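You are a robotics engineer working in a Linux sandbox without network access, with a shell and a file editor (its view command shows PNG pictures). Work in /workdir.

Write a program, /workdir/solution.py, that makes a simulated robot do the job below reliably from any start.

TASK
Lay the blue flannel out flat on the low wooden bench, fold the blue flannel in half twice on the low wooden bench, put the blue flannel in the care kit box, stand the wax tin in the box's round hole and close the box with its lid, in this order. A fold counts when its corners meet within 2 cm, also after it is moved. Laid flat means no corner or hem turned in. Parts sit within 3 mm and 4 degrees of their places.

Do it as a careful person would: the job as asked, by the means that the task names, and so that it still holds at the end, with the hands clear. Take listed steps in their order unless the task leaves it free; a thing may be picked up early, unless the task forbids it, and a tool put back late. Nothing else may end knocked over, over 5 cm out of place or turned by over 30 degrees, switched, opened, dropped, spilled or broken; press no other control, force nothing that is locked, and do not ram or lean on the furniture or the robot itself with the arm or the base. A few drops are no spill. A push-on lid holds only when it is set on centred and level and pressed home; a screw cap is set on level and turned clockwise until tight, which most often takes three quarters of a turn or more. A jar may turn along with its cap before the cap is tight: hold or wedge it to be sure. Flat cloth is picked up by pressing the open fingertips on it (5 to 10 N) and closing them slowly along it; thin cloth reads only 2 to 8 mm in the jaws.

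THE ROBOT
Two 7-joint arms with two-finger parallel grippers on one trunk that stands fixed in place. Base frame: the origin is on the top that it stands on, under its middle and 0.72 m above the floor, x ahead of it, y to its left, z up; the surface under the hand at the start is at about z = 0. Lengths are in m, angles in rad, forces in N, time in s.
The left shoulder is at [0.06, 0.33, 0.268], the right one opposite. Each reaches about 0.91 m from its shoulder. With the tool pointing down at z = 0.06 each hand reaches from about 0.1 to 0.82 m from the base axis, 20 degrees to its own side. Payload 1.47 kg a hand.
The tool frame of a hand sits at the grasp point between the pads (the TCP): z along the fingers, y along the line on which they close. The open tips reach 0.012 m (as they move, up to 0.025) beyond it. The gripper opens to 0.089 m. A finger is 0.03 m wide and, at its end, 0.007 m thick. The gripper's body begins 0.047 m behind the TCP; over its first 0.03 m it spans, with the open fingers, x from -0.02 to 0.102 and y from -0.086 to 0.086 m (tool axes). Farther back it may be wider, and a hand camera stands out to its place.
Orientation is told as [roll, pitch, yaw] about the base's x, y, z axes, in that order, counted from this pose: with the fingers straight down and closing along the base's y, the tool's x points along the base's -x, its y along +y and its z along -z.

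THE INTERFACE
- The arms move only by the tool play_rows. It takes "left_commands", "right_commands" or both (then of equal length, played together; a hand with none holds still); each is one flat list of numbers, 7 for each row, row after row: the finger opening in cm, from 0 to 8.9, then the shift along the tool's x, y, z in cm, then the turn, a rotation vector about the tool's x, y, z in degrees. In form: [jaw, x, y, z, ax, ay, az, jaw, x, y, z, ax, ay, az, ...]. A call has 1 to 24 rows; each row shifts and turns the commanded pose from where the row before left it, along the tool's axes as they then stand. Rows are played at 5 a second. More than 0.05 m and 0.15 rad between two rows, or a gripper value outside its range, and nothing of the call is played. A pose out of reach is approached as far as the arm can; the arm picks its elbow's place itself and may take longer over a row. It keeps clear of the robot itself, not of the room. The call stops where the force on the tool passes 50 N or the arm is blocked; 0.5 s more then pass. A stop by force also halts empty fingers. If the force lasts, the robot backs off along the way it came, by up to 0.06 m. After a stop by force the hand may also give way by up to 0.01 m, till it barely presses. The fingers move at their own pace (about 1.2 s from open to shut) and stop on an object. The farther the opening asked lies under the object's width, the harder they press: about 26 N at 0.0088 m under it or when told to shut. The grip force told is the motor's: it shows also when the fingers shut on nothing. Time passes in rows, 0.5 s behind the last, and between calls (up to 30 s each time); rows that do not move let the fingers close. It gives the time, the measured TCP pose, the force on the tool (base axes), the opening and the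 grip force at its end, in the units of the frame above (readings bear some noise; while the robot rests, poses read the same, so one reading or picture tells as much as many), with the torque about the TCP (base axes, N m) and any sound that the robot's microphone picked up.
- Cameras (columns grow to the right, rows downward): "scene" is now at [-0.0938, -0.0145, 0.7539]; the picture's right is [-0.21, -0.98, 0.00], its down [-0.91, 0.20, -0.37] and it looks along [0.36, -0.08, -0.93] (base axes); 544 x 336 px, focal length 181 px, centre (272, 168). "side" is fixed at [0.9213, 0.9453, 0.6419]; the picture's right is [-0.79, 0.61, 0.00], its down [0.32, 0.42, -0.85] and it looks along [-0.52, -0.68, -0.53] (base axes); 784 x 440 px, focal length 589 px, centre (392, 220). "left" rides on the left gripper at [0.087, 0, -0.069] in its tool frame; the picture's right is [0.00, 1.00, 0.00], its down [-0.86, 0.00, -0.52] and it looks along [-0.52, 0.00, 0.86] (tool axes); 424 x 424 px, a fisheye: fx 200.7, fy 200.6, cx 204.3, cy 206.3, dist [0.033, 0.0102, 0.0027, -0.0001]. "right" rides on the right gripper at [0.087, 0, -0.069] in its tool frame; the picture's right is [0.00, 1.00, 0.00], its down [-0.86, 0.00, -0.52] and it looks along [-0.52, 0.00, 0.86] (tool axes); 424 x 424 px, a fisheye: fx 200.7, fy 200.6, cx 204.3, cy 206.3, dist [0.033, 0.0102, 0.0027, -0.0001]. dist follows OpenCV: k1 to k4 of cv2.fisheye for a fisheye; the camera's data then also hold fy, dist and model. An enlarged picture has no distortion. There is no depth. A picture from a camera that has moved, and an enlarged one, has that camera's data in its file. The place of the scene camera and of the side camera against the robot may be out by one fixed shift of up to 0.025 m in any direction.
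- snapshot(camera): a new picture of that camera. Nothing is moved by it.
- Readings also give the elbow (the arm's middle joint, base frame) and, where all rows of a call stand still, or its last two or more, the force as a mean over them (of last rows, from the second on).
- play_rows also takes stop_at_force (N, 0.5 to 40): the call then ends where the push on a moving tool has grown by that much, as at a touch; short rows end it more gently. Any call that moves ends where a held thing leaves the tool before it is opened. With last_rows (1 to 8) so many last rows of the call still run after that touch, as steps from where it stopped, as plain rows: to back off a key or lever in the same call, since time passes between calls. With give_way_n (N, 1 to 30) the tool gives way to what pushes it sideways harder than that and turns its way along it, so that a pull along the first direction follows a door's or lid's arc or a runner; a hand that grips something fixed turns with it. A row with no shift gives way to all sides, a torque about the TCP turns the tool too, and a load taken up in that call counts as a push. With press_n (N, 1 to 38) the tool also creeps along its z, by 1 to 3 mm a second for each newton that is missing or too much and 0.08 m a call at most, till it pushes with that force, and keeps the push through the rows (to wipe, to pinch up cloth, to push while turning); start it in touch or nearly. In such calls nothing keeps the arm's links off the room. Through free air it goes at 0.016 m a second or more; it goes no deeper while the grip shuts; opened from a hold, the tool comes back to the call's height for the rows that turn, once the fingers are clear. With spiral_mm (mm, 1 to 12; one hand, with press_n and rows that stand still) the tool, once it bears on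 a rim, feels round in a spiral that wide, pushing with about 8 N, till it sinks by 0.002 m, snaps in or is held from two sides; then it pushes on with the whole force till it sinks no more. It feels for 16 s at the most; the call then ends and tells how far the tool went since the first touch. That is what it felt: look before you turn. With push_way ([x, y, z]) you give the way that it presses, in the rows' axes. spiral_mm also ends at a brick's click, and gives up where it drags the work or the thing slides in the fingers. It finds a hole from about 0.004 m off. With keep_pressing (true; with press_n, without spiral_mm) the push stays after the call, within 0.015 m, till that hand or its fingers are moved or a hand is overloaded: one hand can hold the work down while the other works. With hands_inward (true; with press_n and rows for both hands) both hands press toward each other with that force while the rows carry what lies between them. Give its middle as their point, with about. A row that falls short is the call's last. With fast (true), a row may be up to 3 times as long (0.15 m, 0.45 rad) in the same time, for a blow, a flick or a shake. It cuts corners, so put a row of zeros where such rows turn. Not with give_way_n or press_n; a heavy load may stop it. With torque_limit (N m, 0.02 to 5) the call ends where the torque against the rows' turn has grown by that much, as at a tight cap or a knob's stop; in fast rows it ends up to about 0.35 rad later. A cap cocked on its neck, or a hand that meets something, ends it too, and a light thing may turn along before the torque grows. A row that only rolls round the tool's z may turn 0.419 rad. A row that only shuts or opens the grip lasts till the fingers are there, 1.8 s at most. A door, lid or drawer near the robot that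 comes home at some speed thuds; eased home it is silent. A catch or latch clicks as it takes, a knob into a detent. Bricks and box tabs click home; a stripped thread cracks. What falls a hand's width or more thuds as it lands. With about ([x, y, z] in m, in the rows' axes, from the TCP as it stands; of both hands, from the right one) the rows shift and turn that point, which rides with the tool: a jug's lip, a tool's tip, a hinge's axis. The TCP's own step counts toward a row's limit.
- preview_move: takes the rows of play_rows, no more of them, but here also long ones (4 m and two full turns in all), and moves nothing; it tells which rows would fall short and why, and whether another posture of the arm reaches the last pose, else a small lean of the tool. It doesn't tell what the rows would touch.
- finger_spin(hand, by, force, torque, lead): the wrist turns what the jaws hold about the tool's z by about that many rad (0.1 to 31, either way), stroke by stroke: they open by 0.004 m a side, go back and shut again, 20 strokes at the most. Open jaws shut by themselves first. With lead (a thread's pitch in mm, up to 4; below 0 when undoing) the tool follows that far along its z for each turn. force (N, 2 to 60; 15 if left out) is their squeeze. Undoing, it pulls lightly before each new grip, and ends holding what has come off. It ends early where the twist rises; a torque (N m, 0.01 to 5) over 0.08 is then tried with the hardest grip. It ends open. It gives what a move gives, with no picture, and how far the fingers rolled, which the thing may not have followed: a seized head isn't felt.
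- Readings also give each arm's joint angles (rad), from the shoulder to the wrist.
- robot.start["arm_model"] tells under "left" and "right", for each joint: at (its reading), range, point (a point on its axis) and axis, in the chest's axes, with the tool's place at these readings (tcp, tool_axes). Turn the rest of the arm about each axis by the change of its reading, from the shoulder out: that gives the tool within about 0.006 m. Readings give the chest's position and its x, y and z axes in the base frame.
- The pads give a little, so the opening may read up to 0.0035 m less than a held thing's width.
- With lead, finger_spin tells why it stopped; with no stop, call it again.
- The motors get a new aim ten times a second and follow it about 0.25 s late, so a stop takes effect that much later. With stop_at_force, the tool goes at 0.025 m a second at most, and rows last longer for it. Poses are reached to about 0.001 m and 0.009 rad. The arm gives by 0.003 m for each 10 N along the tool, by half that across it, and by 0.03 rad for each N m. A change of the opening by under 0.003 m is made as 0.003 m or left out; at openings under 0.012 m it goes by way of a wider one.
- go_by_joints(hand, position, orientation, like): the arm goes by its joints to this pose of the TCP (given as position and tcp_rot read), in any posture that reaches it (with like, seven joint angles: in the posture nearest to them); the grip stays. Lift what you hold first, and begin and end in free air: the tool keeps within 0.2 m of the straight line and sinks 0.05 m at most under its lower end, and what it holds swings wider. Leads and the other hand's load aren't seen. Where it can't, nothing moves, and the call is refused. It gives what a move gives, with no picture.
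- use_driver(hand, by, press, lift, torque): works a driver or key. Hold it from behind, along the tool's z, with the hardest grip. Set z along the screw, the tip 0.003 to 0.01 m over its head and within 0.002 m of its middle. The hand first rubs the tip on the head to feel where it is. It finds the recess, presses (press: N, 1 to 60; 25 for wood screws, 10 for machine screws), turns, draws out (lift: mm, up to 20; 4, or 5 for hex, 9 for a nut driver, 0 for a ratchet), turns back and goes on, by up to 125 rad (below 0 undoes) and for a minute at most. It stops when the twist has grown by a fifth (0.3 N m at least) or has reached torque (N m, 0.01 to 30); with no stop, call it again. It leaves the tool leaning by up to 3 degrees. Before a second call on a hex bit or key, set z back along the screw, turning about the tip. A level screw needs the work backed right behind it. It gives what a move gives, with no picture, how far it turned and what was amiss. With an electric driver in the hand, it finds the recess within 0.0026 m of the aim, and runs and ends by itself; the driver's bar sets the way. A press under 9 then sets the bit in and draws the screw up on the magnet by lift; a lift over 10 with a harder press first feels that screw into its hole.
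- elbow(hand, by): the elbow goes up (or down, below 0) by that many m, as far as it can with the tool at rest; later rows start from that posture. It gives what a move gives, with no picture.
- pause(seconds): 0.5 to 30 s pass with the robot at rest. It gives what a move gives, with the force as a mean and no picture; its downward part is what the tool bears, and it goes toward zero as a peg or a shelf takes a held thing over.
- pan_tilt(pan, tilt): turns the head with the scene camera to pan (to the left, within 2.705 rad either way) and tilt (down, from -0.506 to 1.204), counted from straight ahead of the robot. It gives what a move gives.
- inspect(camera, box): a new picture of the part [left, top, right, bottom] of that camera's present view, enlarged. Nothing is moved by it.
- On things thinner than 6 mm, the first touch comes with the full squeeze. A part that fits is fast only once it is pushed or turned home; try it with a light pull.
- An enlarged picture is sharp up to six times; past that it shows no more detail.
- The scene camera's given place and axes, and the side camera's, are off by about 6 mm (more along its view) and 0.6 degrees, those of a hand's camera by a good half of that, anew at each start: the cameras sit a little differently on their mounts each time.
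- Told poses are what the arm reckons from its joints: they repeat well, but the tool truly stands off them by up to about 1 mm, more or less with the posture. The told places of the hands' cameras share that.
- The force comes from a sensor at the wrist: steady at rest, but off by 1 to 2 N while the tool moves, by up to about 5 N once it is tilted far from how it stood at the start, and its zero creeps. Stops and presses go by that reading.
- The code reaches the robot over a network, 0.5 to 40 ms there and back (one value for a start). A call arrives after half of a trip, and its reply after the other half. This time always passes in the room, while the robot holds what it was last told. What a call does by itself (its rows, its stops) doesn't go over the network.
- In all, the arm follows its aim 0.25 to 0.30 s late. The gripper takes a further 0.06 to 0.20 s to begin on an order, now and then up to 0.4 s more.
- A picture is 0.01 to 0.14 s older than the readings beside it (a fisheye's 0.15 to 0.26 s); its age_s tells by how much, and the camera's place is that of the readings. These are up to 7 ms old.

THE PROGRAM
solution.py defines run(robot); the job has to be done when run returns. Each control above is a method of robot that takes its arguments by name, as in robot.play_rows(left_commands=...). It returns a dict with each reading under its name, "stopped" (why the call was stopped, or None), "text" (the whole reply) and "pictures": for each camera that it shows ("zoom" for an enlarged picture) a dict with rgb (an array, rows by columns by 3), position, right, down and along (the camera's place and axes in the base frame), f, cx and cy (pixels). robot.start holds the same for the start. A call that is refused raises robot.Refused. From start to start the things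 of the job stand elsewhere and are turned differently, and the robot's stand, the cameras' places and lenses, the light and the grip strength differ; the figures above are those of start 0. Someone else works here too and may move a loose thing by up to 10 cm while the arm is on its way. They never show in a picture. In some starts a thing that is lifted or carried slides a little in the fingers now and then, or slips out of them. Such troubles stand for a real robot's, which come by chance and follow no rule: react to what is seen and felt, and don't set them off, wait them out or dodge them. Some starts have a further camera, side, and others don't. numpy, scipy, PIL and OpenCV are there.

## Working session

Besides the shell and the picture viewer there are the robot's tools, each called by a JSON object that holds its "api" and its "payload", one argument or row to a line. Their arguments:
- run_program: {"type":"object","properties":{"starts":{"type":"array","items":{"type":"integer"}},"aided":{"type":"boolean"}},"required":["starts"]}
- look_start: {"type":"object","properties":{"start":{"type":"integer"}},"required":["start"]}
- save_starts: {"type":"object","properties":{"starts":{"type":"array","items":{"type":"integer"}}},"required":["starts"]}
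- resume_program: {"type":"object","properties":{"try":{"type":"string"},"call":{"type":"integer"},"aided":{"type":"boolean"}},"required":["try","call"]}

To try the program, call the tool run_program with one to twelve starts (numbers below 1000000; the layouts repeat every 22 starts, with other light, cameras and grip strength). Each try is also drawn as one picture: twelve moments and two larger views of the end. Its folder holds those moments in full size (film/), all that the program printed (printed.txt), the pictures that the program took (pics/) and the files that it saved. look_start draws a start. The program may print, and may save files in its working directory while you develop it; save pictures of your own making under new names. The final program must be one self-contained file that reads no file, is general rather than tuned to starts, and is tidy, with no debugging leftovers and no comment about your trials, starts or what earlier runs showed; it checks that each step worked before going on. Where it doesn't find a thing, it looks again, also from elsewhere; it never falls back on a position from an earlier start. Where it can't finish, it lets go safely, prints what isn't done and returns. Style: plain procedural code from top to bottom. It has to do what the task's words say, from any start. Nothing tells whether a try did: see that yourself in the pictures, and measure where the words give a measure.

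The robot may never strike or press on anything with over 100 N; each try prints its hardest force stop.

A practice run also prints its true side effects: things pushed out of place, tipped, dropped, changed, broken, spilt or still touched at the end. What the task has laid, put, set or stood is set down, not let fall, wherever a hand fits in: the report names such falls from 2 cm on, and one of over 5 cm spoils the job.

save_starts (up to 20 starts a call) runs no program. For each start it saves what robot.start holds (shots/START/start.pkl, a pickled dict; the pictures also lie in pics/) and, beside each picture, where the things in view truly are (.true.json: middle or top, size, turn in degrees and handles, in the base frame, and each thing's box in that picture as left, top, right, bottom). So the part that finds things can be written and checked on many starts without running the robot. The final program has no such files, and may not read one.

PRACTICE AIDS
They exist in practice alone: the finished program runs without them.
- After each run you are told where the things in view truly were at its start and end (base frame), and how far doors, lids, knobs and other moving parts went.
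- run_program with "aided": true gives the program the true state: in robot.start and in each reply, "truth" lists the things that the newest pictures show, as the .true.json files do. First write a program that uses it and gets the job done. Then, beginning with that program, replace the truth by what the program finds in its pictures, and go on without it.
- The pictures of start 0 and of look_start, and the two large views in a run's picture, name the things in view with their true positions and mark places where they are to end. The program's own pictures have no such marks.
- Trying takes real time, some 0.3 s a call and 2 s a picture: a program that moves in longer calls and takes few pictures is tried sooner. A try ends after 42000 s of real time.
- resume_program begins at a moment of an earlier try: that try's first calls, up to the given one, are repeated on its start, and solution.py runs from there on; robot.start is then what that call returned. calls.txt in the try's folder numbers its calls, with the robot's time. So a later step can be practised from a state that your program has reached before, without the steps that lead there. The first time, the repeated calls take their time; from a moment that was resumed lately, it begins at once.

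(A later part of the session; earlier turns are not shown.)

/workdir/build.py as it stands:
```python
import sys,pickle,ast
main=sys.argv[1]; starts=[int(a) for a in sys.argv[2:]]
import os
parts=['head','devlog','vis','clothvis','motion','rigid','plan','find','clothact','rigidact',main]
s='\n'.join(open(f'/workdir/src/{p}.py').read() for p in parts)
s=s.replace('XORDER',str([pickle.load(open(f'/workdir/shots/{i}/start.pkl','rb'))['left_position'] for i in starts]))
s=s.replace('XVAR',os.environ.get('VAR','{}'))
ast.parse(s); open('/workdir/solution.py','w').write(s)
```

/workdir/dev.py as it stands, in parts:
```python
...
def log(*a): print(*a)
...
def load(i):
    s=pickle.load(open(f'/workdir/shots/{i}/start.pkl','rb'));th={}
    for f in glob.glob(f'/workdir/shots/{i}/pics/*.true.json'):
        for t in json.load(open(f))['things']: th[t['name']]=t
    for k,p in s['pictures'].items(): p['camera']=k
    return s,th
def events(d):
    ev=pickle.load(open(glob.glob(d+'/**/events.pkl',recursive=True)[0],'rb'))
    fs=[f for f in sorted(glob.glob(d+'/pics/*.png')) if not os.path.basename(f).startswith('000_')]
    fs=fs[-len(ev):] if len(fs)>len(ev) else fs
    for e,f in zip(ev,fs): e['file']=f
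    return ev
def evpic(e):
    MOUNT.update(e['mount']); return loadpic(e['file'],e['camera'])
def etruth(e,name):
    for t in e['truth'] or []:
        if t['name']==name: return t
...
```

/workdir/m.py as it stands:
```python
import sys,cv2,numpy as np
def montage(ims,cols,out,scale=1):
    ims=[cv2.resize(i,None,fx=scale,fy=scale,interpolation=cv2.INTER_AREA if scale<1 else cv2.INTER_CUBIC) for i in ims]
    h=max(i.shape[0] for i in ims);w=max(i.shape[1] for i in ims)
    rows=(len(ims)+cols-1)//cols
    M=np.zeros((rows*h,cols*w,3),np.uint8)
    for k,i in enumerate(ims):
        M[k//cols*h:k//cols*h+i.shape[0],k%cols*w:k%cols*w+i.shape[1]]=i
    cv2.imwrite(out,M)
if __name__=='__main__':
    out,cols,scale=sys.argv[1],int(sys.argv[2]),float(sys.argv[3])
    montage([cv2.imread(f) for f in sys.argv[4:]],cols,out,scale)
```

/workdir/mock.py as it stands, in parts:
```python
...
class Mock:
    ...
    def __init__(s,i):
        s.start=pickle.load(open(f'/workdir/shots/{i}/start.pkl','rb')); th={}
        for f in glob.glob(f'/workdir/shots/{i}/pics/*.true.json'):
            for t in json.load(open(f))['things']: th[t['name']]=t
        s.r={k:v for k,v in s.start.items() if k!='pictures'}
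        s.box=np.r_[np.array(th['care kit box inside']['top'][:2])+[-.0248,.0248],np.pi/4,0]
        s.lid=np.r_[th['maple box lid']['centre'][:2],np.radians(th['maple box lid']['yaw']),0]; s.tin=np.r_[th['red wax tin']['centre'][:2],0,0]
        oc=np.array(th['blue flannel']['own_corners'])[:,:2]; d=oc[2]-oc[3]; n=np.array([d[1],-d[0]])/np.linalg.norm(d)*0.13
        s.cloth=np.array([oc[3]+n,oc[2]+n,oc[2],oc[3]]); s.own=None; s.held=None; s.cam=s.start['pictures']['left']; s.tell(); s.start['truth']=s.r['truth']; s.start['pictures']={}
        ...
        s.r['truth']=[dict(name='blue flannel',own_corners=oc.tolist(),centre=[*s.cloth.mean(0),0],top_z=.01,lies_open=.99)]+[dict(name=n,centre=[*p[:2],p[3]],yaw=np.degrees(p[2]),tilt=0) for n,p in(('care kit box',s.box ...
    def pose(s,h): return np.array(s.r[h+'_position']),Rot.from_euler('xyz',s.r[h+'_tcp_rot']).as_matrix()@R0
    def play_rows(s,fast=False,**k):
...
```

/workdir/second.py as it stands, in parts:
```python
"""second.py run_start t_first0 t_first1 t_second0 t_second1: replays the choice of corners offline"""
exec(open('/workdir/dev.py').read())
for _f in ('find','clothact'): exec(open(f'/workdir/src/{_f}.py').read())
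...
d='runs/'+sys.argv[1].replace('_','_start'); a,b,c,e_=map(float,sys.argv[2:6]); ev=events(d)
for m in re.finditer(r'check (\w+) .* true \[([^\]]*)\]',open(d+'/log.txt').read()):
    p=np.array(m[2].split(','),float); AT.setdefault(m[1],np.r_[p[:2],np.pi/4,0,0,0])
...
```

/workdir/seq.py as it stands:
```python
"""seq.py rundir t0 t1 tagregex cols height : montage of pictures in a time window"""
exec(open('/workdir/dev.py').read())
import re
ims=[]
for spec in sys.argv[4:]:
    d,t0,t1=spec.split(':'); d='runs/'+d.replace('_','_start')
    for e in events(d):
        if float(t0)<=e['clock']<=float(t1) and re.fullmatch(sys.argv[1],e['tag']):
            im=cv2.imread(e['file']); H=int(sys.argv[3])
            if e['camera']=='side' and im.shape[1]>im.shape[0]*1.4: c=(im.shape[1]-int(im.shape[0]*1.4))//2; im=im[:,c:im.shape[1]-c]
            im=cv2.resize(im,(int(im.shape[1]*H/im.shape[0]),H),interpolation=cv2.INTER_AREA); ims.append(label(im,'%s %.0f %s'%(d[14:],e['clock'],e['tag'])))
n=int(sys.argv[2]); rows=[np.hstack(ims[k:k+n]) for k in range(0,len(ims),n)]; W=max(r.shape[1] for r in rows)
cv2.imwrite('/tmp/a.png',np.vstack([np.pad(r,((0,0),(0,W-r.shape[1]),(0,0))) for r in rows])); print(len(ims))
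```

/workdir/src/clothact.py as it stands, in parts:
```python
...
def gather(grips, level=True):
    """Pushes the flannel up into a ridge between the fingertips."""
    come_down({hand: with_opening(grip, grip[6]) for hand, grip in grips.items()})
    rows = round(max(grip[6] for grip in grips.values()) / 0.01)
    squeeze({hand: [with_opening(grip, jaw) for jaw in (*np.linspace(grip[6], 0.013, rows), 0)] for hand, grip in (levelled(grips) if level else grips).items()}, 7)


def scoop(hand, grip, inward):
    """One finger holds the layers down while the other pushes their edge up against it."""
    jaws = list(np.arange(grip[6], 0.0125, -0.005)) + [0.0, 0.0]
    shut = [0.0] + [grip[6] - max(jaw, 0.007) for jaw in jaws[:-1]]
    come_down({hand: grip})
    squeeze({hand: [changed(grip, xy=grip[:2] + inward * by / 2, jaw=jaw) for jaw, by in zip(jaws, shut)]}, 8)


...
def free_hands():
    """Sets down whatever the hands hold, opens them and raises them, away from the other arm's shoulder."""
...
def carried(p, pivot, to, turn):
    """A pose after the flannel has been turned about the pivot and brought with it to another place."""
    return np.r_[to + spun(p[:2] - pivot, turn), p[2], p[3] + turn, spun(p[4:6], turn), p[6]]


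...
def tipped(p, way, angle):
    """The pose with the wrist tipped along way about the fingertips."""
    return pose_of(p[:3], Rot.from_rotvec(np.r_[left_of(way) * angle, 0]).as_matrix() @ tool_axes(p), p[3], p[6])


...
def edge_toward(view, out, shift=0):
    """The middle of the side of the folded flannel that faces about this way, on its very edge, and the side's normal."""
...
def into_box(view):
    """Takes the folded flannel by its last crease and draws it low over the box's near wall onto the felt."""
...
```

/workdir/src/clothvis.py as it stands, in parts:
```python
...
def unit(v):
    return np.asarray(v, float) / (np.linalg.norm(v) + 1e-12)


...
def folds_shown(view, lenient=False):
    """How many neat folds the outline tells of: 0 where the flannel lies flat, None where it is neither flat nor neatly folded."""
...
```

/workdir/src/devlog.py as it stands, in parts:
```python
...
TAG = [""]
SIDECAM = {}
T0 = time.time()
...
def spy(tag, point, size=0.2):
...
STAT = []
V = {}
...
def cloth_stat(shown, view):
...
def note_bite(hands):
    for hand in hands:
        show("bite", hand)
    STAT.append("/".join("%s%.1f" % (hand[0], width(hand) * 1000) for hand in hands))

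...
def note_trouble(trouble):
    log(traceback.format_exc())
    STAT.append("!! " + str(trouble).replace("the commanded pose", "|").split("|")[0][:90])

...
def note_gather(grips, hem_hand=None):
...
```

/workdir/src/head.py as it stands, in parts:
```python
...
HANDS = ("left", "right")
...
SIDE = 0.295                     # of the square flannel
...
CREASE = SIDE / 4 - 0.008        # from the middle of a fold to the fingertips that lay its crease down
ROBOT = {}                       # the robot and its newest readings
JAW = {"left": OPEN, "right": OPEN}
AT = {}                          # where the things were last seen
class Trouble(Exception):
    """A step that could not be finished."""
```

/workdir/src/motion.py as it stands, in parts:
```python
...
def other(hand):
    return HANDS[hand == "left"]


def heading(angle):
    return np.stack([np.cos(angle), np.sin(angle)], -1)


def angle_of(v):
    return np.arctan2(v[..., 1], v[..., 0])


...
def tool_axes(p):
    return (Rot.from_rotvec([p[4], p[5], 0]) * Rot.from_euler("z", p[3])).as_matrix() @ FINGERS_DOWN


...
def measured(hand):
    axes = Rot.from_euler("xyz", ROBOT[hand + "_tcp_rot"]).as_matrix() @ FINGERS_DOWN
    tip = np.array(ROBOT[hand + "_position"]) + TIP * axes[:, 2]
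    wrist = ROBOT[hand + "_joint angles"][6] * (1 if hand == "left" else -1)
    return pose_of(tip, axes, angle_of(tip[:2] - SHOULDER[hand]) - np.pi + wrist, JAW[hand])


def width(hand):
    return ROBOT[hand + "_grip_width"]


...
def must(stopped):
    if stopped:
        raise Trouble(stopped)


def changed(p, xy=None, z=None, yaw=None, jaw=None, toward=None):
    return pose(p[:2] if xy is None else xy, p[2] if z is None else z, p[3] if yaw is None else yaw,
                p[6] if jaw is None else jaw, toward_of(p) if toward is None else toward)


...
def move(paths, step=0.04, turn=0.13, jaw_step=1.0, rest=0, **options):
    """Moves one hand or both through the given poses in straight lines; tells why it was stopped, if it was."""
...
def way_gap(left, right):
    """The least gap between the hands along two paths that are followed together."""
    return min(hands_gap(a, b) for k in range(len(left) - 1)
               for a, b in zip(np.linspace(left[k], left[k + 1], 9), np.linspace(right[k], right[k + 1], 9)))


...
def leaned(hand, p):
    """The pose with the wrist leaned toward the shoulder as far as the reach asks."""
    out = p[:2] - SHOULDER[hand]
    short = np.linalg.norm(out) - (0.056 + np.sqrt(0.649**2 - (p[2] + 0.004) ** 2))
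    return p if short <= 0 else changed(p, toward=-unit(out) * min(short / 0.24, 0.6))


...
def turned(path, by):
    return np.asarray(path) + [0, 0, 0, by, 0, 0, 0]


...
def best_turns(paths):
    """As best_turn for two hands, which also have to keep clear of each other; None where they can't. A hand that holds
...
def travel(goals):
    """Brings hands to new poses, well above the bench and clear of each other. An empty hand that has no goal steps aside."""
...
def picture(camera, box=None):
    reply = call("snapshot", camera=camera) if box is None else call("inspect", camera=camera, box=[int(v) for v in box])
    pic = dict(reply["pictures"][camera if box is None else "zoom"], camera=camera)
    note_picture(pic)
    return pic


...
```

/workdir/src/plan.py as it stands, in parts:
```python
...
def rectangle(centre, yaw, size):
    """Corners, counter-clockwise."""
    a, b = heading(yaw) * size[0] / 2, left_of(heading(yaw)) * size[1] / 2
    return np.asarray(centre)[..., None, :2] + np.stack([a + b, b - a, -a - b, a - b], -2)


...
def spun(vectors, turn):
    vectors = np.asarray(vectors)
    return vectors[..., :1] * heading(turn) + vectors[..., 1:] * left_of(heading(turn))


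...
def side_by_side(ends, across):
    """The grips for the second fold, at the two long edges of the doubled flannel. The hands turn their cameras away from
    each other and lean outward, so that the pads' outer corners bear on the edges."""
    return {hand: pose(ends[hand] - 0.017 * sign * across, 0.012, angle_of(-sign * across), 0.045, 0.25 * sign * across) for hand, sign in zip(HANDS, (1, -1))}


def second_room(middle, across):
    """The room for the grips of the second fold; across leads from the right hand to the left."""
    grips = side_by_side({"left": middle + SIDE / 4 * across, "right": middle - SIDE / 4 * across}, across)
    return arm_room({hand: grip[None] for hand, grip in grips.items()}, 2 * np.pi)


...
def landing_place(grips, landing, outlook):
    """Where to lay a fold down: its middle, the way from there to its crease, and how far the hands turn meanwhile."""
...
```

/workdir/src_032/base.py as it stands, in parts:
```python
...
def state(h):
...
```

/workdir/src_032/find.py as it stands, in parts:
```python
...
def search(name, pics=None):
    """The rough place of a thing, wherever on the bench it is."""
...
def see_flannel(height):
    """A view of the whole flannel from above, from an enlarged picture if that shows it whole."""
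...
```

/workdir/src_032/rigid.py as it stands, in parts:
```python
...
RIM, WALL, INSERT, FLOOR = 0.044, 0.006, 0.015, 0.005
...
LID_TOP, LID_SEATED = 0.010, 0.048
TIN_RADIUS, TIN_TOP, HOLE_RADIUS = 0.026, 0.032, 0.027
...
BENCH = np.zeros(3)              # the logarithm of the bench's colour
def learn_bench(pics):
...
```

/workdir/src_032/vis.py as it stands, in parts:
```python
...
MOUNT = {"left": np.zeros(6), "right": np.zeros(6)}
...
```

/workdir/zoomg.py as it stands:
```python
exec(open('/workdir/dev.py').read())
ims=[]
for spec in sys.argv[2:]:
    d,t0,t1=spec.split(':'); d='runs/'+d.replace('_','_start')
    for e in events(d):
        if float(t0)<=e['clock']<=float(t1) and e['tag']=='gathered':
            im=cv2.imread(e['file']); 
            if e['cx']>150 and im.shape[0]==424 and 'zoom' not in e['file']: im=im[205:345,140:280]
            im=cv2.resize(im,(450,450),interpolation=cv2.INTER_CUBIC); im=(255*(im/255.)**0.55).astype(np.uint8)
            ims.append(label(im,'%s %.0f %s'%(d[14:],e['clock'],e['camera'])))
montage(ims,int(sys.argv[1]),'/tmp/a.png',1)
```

```bash
cd /workdir; cat > /tmp/f1.py <<'E'
exec(open('/workdir/dev.py').read())
import re
for s in range(12):
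    d='runs/033_start%d'%s
    L=open(d+'/log.txt').read()
    for m in re.finditer(r'\[ *([\d.]+) +\d+\] seen 1 true (\[\[.*?\]\])',L):
        oc=np.array(eval(m.group(2))); 
        pairs=sorted([(np.linalg.norm(oc[i]-oc[j]),i,j) for i in range(4) for j in range(i)])[:2]
        way=float(re.search(r'way(-?\d+)',L[L.index('STAT'):]).group(1)); w=np.array([np.cos(np.radians(way)),np.sin(np.radians(way))])
        out=[]
        for _,i,j in pairs:
            lo,hi=(i,j) if oc[i,2]<oc[j,2] else (j,i)
            dd=oc[lo]-oc[hi]; out.append('c%d/%d bottom out %.0f side %.0f z %.0f/%.0f'%(lo,hi,-1000*dd[:2]@w,1000*(w[0]*dd[1]-w[1]*dd[0]),oc[lo,2]*1000,oc[hi,2]*1000))
        print(s,m.group(1),out); break
E
python3 /tmp/f1.py
```

```text
0 204.8 ['c0/3 bottom out -1 side 7 z 1/5', 'c1/2 bottom out -44 side -13 z 1/2']
1 223.8 ['c1/2 bottom out -5 side -7 z 1/1', 'c0/3 bottom out 0 side -12 z 1/3']
2 189.4 ['c0/3 bottom out -1 side -5 z 1/2', 'c1/2 bottom out -9 side -6 z 1/2']
3 246.9 ['c0/3 bottom out -5 side -6 z 4/10', 'c1/2 bottom out -11 side 2 z 1/4']
4 172.2 ['c0/3 bottom out -1 side -6 z 1/3', 'c1/2 bottom out -3 side -7 z 1/2']
5 171.3 ['c1/2 bottom out -2 side -6 z 1/2', 'c0/3 bottom out -1 side -13 z 1/3']
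6 218.0 ['c0/3 bottom out 3 side -8 z 1/3', 'c1/2 bottom out -7 side -6 z 1/1']
7 183.6 ['c0/3 bottom out 0 side -6 z 1/4', 'c1/2 bottom out -2 side -8 z 1/5']
9 173.2 ['c0/3 bottom out 2 side -6 z 1/4', 'c1/2 bottom out -3 side -9 z 1/3']
```

```bash
cd /workdir; cat > mkresume.py <<'E'
"""mkresume.py NNN_S clock : writes src/state.py with what the program knew at the last picture before that clock"""
exec(open('/workdir/dev.py').read())
import re
d='runs/'+sys.argv[1].replace('_','_start'); t=float(sys.argv[2])
ev=[e for e in events(d) if e['clock']<=t]; e=ev[-1]
def tr(name):
    for x in ev[::-1]:
        r=etruth(x,name)
        if r: return r
box,lid,tin,cl=(tr(n) for n in('care kit box','maple box lid','red wax tin','blue flannel'))
calls=[l.split() for l in open(d+'/calls.txt') if re.match(r'\d+ ',l)]
n=[c for c in calls if float(c[1])<=e['clock']+0.051][-1]
print('call',n,e['tag'],e['clock'])
side=glob.glob(d+'/pics/000_side.json')
s='def restore(robot):\n    ROBOT.update(robot.start, robot=robot)\n    ROBOT["bench pictures"] = []\n    JAW.update({h: (0 if ROBOT[h + "_grasp_force"] > 5 else width(h)) for h in HANDS})\n'
s+='    MOUNT.update({k: np.array(v) for k, v in %r.items()})\n'%{k:v.round(5).tolist() for k,v in e['mount'].items()}
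s+='    AT.update(box=np.array(%r + [np.radians(%r), RIM, 0, 0]), lid=np.array(%r + [np.radians(%r), LID_TOP, 0, 0]), tin=np.array(%r + [0, TIN_TOP, 0, 0]), flannel=np.array(%r))\n'%(box['centre'][:2],box['yaw'],lid['centre'][:2],lid['yaw'],tin['centre'][:2],cl['centre'][:2])
learn_bench([evpic(x) for x in ev[:3]])
s+='    BENCH[:] = %r\n'%BENCH.round(4).tolist()
ways=re.findall(r'way(-?\d+)',open(d+'/log.txt').read().split('STAT')[-1])
s+='    AT["creases"] = [heading(np.radians(%s))]\n'%(ways[0] if ways else 0)
if side:
    p=json.load(open(side[0])); s+='    if type(robot).__name__ != "Mock": SIDECAM["side"] = {k: np.array(v) for k, v in %r.items()}\n'%{k:p[k] for k in('position','right','down','along','f','cx','cy')}
s+='    if type(robot).__name__ == "Mock": robot.cloth = rectangle(AT["flannel"], angle_of(AT["creases"][0]), (0.148, 0.296)); robot.box[:2] = AT["box"][:2]; robot.lid[:3] = AT["lid"][:3]\n'
open('src/state.py','w').write(s); print(s)
E
python3 mkresume.py 033_4 173; sed -i "s/'clothact','rigidact',main\]/'clothact','rigidact']+(['state'] if main[0]=='l' else [])+[main]/" build.py
cat > src/l4.py <<'E'

def scoop_track(grip, inward):
    jaws = list(np.arange(grip[6], 0.0125, -0.005)) + [0.0, 0.0]
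    shut = [0.0] + [grip[6] - max(jaw, 0.007) for jaw in jaws[:-1]]
    return [changed(grip, xy=grip[:2] + inward * by / 2, jaw=jaw) for jaw, by in zip(jaws, shut)]


def fold_scooped(view):
    crease, hem = (edge_toward(view, sign * AT["creases"][0])[0] for sign in (1, -1))
    middle, across = (crease + hem) / 2, unit(hem - crease)
    hem_hand = "left" if second_room(middle, across) > second_room(middle, -across) else "right"
    ends = {hem_hand: hem, other(hem_hand): crease}
    outs = {hem_hand: across, other(hem_hand): -across}
    grips = side_by_side(ends, unit(ends["left"] - ends["right"]))
    thick, tip, hang = 0.0034, 0.55, (SIDE - 0.045) / 2
    landing = ((hang + 0.08, hang + 0.029, 0), (hang - 0.01, hang - 0.015, 0.3 * tip), (0.025, 0.019 + thick, tip), (0, 0.008 + thick, tip))
    middle, way, turn = landing_place(grips, landing, before_box)
    pivot, crease, paths = (grips["left"][:2] + grips["right"][:2]) / 2, middle + CREASE * way, {}
    scoopers = HANDS if V["both"] else [hem_hand]
    for hand, grip in grips.items():
        out = outs[hand]
        if hand in scoopers:
            point = ends[hand] - V["s0"] * spun(way, -turn)
            grip = pose(ends[hand] - (V["inside"] - 0.002) * out, 0.012, angle_of(out) + np.pi / 2, 0, V["lean"] * out)
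            first = pose(point - (V["inside"] - 0.012) / 2 * out, 0.01, angle_of(out) + np.pi / 2, V["inside"] + 0.012, 0.05 * out)
            tips = V["pitch"]
        else:
            first, tips = grip, [t for _, _, t in landing]
        down = [tipped(changed(carried(grip, pivot, crease - behind * way, turn), z=z, jaw=0), way, t) for (behind, z, _), t in zip(landing, tips)]
        top = changed(grip, z=down[0][2], jaw=0)
        paths[hand] = np.array([first, top, carried(top, pivot, (pivot + crease - landing[0][0] * way) / 2, turn / 2)] + down)
    check_paths = {hand: np.vstack([changed(path[0], toward=0.45 * outs[hand]) if V["both"] and hand != hem_hand else path[0], path[1:]]) for hand, path in paths.items()}
    chosen = best_turns(check_paths)
    if chosen is None:
        raise Trouble("the hands have no room to fold")
    paths = {hand: turned(paths[hand], chosen[hand][0, 3] - paths[hand][0, 3]) for hand in HANDS}
    log("fold paths", paths, way_gap(chosen["left"], chosen["right"]))
    STAT.append("way%.0f turn%.0f" % (np.degrees(angle_of(way)), np.degrees(turn)))
    first, second = other(hem_hand), hem_hand
    if V["both"]:
        travel({first: changed(paths[first][0], z=0.1), second: changed(paths[second][0], z=0.1, xy=paths[second][0][:2] + 0.07 * across)})
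        scoop(first, paths[first][0], across)
        must(move({first: changed(measured(first), z=0.004, toward=-0.45 * across)}))
        scoop(second, paths[second][0], -across)
    else:
        travel({hand: changed(path[0], z=0.1) for hand, path in paths.items()})
        for hand in (first, second) if V["crease first"] else (second, first):
            scoop(hand, paths[hand][0], -across) if hand == second else gather({hand: paths[hand][0]})
    note_gather({hand: path[0] for hand, path in paths.items()}, hem_hand)
    spy("fold pinched", np.r_[pivot, 0.02], 0.15)
    AT["flannel"], AT["creases"] = middle, [spun(AT["creases"][0], turn), way]
    must(move({hand: path[1:4] for hand, path in paths.items()}, step=0.025, rest=2))
    note_bite(paths)
    TAG[0] = "gathered"; picture(hem_hand, (110, 150, 310, 350))
    spy("fold top", np.mean([path[3][:3] for path in paths.values()], 0) - [0, 0, 0.08], 0.18)
    must(move({hand: path[4:] for hand, path in paths.items()}, step=0.02))
    spy("fold landed", np.r_[middle, 0.01], 0.15)
    leave = {}
    for hand in HANDS:
        toward, ahead = (spun(outs[hand], turn), V["inside"] + 0.005) if hand in scoopers else (way, 0.035)
        p = changed(measured(hand), jaw=0.016)
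        closing = tool_axes(p)[:, 1]
        p[:3] -= 0.004 * closing * np.sign(closing[:2] @ toward)
        away = changed(p, xy=p[:2] + ahead * toward, z=p[2] + 0.004, jaw=0.03)
        leave[hand] = [p, away, leaned(hand, changed(away, z=0.1, toward=(0, 0)))]
    must(move({hand: path[0] for hand, path in leave.items()}, rest=2))
    must(move({hand: path[1:] for hand, path in leave.items()}, step=[0.008, 0.03]))
    spy("fold left", np.r_[middle, 0.01], 0.15)


def run(robot):
    restore(robot)
    V.update({"both": 0, "crease first": 1, "s0": 0.02, "inside": 0.03, "lean": 0.1, "pitch": (0, 0, 0, 0), "box": 0})
    V.update(XVAR)
    try:
        view = see_flannel(0.33)
        fold_scooped(view)
        if type(robot).__name__ == "Mock": robot.cloth = rectangle(AT["flannel"], angle_of(AT["creases"][0]), (0.148, 0.148))
        view = see_flannel(0.26); cloth_stat(folds_shown(view), view)
        if V["box"]:
            into_box(view)
            view = see_flannel(0.26); cloth_stat(folds_shown(view), view)
    except Trouble as e:
        note_trouble(e); free_hands()
    log("STAT", *STAT)
    print(*STAT, "real", round(time.time() - T0))
E
python3 build.py l4 4 && python3 mock.py 4; grep -A16 "fold paths" /tmp/mock4/log.txt | cut -c1-150
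```

```text
call ['112', '172.2', 's', 'play_rows'] zoom 172.2
def restore(robot):
    ROBOT.update(robot.start, robot=robot)
    ROBOT["bench pictures"] = []
    JAW.update({h: (0 if ROBOT[h + "_grasp_force"] > 5 else width(h)) for h in HANDS})
    MOUNT.update({k: np.array(v) for k, v in {'left': [0.00283, -0.00138, -0.00228, 0.00392, -0.00035, 0.00125], 'right': [0.0, 0.0, 0.0, 0.0, 0.0, 0.0]}.items()})
    AT.update(box=np.array([0.686, 0.254] + [np.radians(45.0), RIM, 0, 0]), lid=np.array([0.215, -0.185] + [np.radians(138.0), LID_TOP, 0, 0]), tin=np.array([0.112, -0.02] + [0, TIN_TOP, 0, 0]), flannel=np.array([0.402, 0.098]))
    BENCH[:] = [5.0161, 4.7735, 4.4613]
    AT["creases"] = [heading(np.radians(-52))]
    if type(robot).__name__ != "Mock": SIDECAM["side"] = {k: np.array(v) for k, v in {'position': [1.3127, -0.3746, 0.3526], 'right': [0.4056, 0.914, 0.0], 'down': [0.1938, -0.086, -0.9773], 'along': [-0.8933, 0.3964, -0.2121], 'f': 556.2, 'cx': 392.0, 'cy': 220.0}.items()}
    if type(robot).__name__ == "Mock": robot.cloth = rectangle(AT["flannel"], angle_of(AT["creases"][0]), (0.148, 0.296)); robot.box[:2] = AT["box"][:2]; robot.lid[:3] = AT["lid"][:3]

way0 turn-38 r4.0 l4.0 sym-140,-163,129,152 l4.0/r4.0 
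 33s s2 a0.26 [148 148 148 148] o0.99 z10: real 2
4 way0 turn-38 r4.0 l4.0 sym-140,-163,129,152 l4.0/r4.0 
 33s s2 a0.26 [148 148 148 148] o0.99 z10:
[   3.7     1] fold paths {'left': array([[ 0.3479,  0.1407,  0.01  , -2.4793, -0.0394, -0.0307,  0.042 ],
       [ 0.3754,  0.1381,  0.154 , -2.4793, -0.0789, -0.0615,  0.    ],
       [ 0.3321,  0.1141,  0.154 , -2.8066, -0.0944, -0.0329,  0.    ],
       [ 0.2904,  0.0855,  0.154 , -3.1338, -0.1   , -0.0008,  0.    ],
       [ 0.3804,  0.0862,  0.11  , -3.1338, -0.1   , -0.0008,  0.    ],
       [ 0.4704,  0.0869,  0.0224, -3.1338, -0.1   , -0.0008,  0.    ],
       [ 0.4954,  0.0871,  0.0114, -3.1338, -0.1   , -0.0008,  0.    ]]), 'right': array([[ 0.4394,  0.0559,  0.012 , -4.0501,  0.1972,  0.1537,  0.04
       [ 0.4394,  0.0559,  0.154 , -4.0501,  0.1972,  0.1537,  0.    ],
       [ 0.3663,  0.0157,  0.154 , -4.3774,  0.2361,  0.0822,  0.    ],
       [ 0.2912, -0.0187,  0.154 , -4.7046,  0.25  ,  0.0019,  0.    ],
       [ 0.3812, -0.018 ,  0.11  , -4.7254,  0.2499,  0.1635,  0.    ],
       [ 0.4712, -0.0173,  0.0224, -4.7755,  0.2586,  0.54  ,  0.    ],
       [ 0.4962, -0.0171,  0.0114, -4.7755,  0.2586,  0.54  ,  0.    ]])} 0.02984665639282834
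[  10.4     2] twist {'right': np.float64(0.0)}
[  11.7     2] twist {'right': np.float64(0.0)}
[  13.6     2] bite right [ 0.4394  0.0559  0.012  -4.0501  0.1972  0.1537  0.    ] F [0.0, 0.0, 0.0] w 0.004 25 q [np.float64(0.7938388402187686), 0.
[  18.5     2] bite left [ 0.3587  0.1269  0.01   -2.4793 -0.0394 -0.0307  0.    ] F [0.0, 0.0, 0.0] w 0.004 25 q [np.float64(0.58149483413491), 0.1, 
```

{"api": "resume_program", "payload": {
  "try": "033_start4",
  "call": 112,
  "aided": true
}}

```text
start 4: the program ran to its end; ended at 223 s after 32 calls; force stops 0; side effects: none; picture: runs/034_start4/film.png
truly, at the start (base frame, m): blue flannel middle [0.422, 0.048, 0.018], its own corners [[0.391, -0.03, 0.001], [0.489, 0.018, 0.002], [0.463, 0.152, 0.001], [0.304, 0.021, 0.003]], 30% lying open; low wooden bench top [0.297, 0.17, 0.0], turned 45.0 degrees; care kit box inside top [0.711, 0.23, 0.005], turned 45.0 degrees; red wax tin middle [0.112, -0.02, 0.016], turned 52.0 degrees; maple box lid middle [0.215, -0.185, 0.018], turned 138.0 degrees
truly, at the end (base frame, m): blue flannel middle [0.435, 0.043, 0.005], its own corners [[0.341, 0.099, 0.001], [0.383, 0.118, 0.007], [0.383, 0.121, 0.006], [0.354, 0.104, 0.004]], 28% lying open; low wooden bench top [0.297, 0.17, 0.0], turned 45.0 degrees; care kit box inside top [0.711, 0.23, 0.005], turned 45.0 degrees; red wax tin middle [0.112, -0.02, 0.016], turned 52.0 degrees; maple box lid middle [0.215, -0.185, 0.018], turned 138.0 degrees; care kit box middle [0.686, 0.254, 0.022], turned 45.0 degrees
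way8 turn-30 r4.1 l7.5 sym127,-154,-163,119 l7.2/r4.1 
 223s sNone a0.28 [48] o0.28 z21: real 1644
```

```bash
cd /workdir; python3 seq.py "gathered|fold.*|zoom" 4 440 034_4:0:400; grep "true" runs/034_start4/log.txt | cut -c1-200
```

```text
8
[ 204.7  1414] fold pinched true [[0.25, 0.054, 0.001], [0.474, 0.23, 0.001], [0.481, 0.235, 0.002], [0.255, 0.06, 0.002]] 0.02 0.45
[ 208.7  1493] fold top true [[0.244, 0.102, 0.056], [0.295, 0.087, 0.035], [0.31, 0.086, 0.027], [0.234, 0.102, 0.08]] 0.165 0.13
[ 212.4  1565] fold landed true [[0.345, 0.101, 0.001], [0.387, 0.117, 0.007], [0.386, 0.12, 0.006], [0.36, 0.106, 0.002]] 0.025 0.27
[ 216.1  1617] fold left true [[0.341, 0.099, 0.001], [0.383, 0.118, 0.007], [0.383, 0.121, 0.006], [0.354, 0.104, 0.004]] 0.021 0.28
[ 222.6  1644] seen None true [[0.341, 0.099, 0.001], [0.383, 0.118, 0.007], [0.383, 0.121, 0.006], [0.354, 0.104, 0.004]] 0.28 0.021
```

View /tmp/a.png

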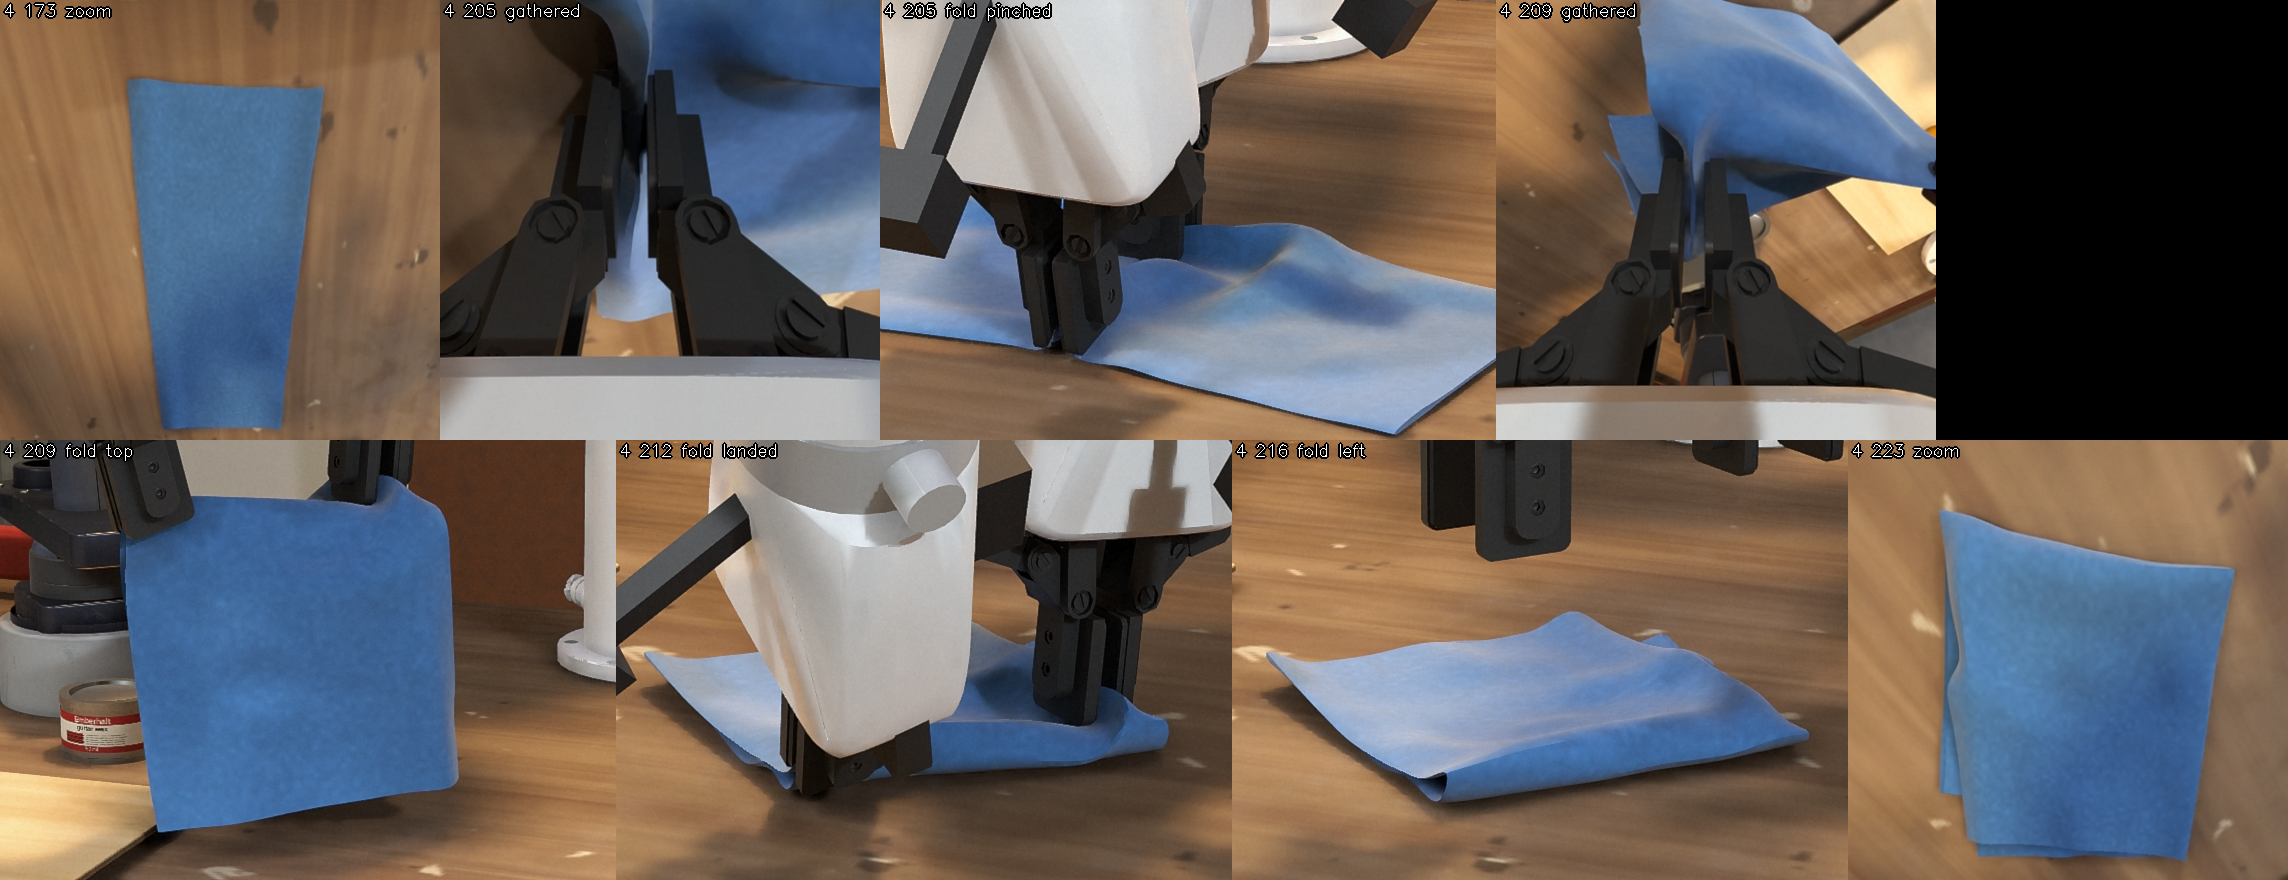

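```bash
cd /workdir; python3 zoomg.py 4 033_4:185:290 033_9:180:310 033_2:195:240 033_6:225:250
```

```text
(no output)
```

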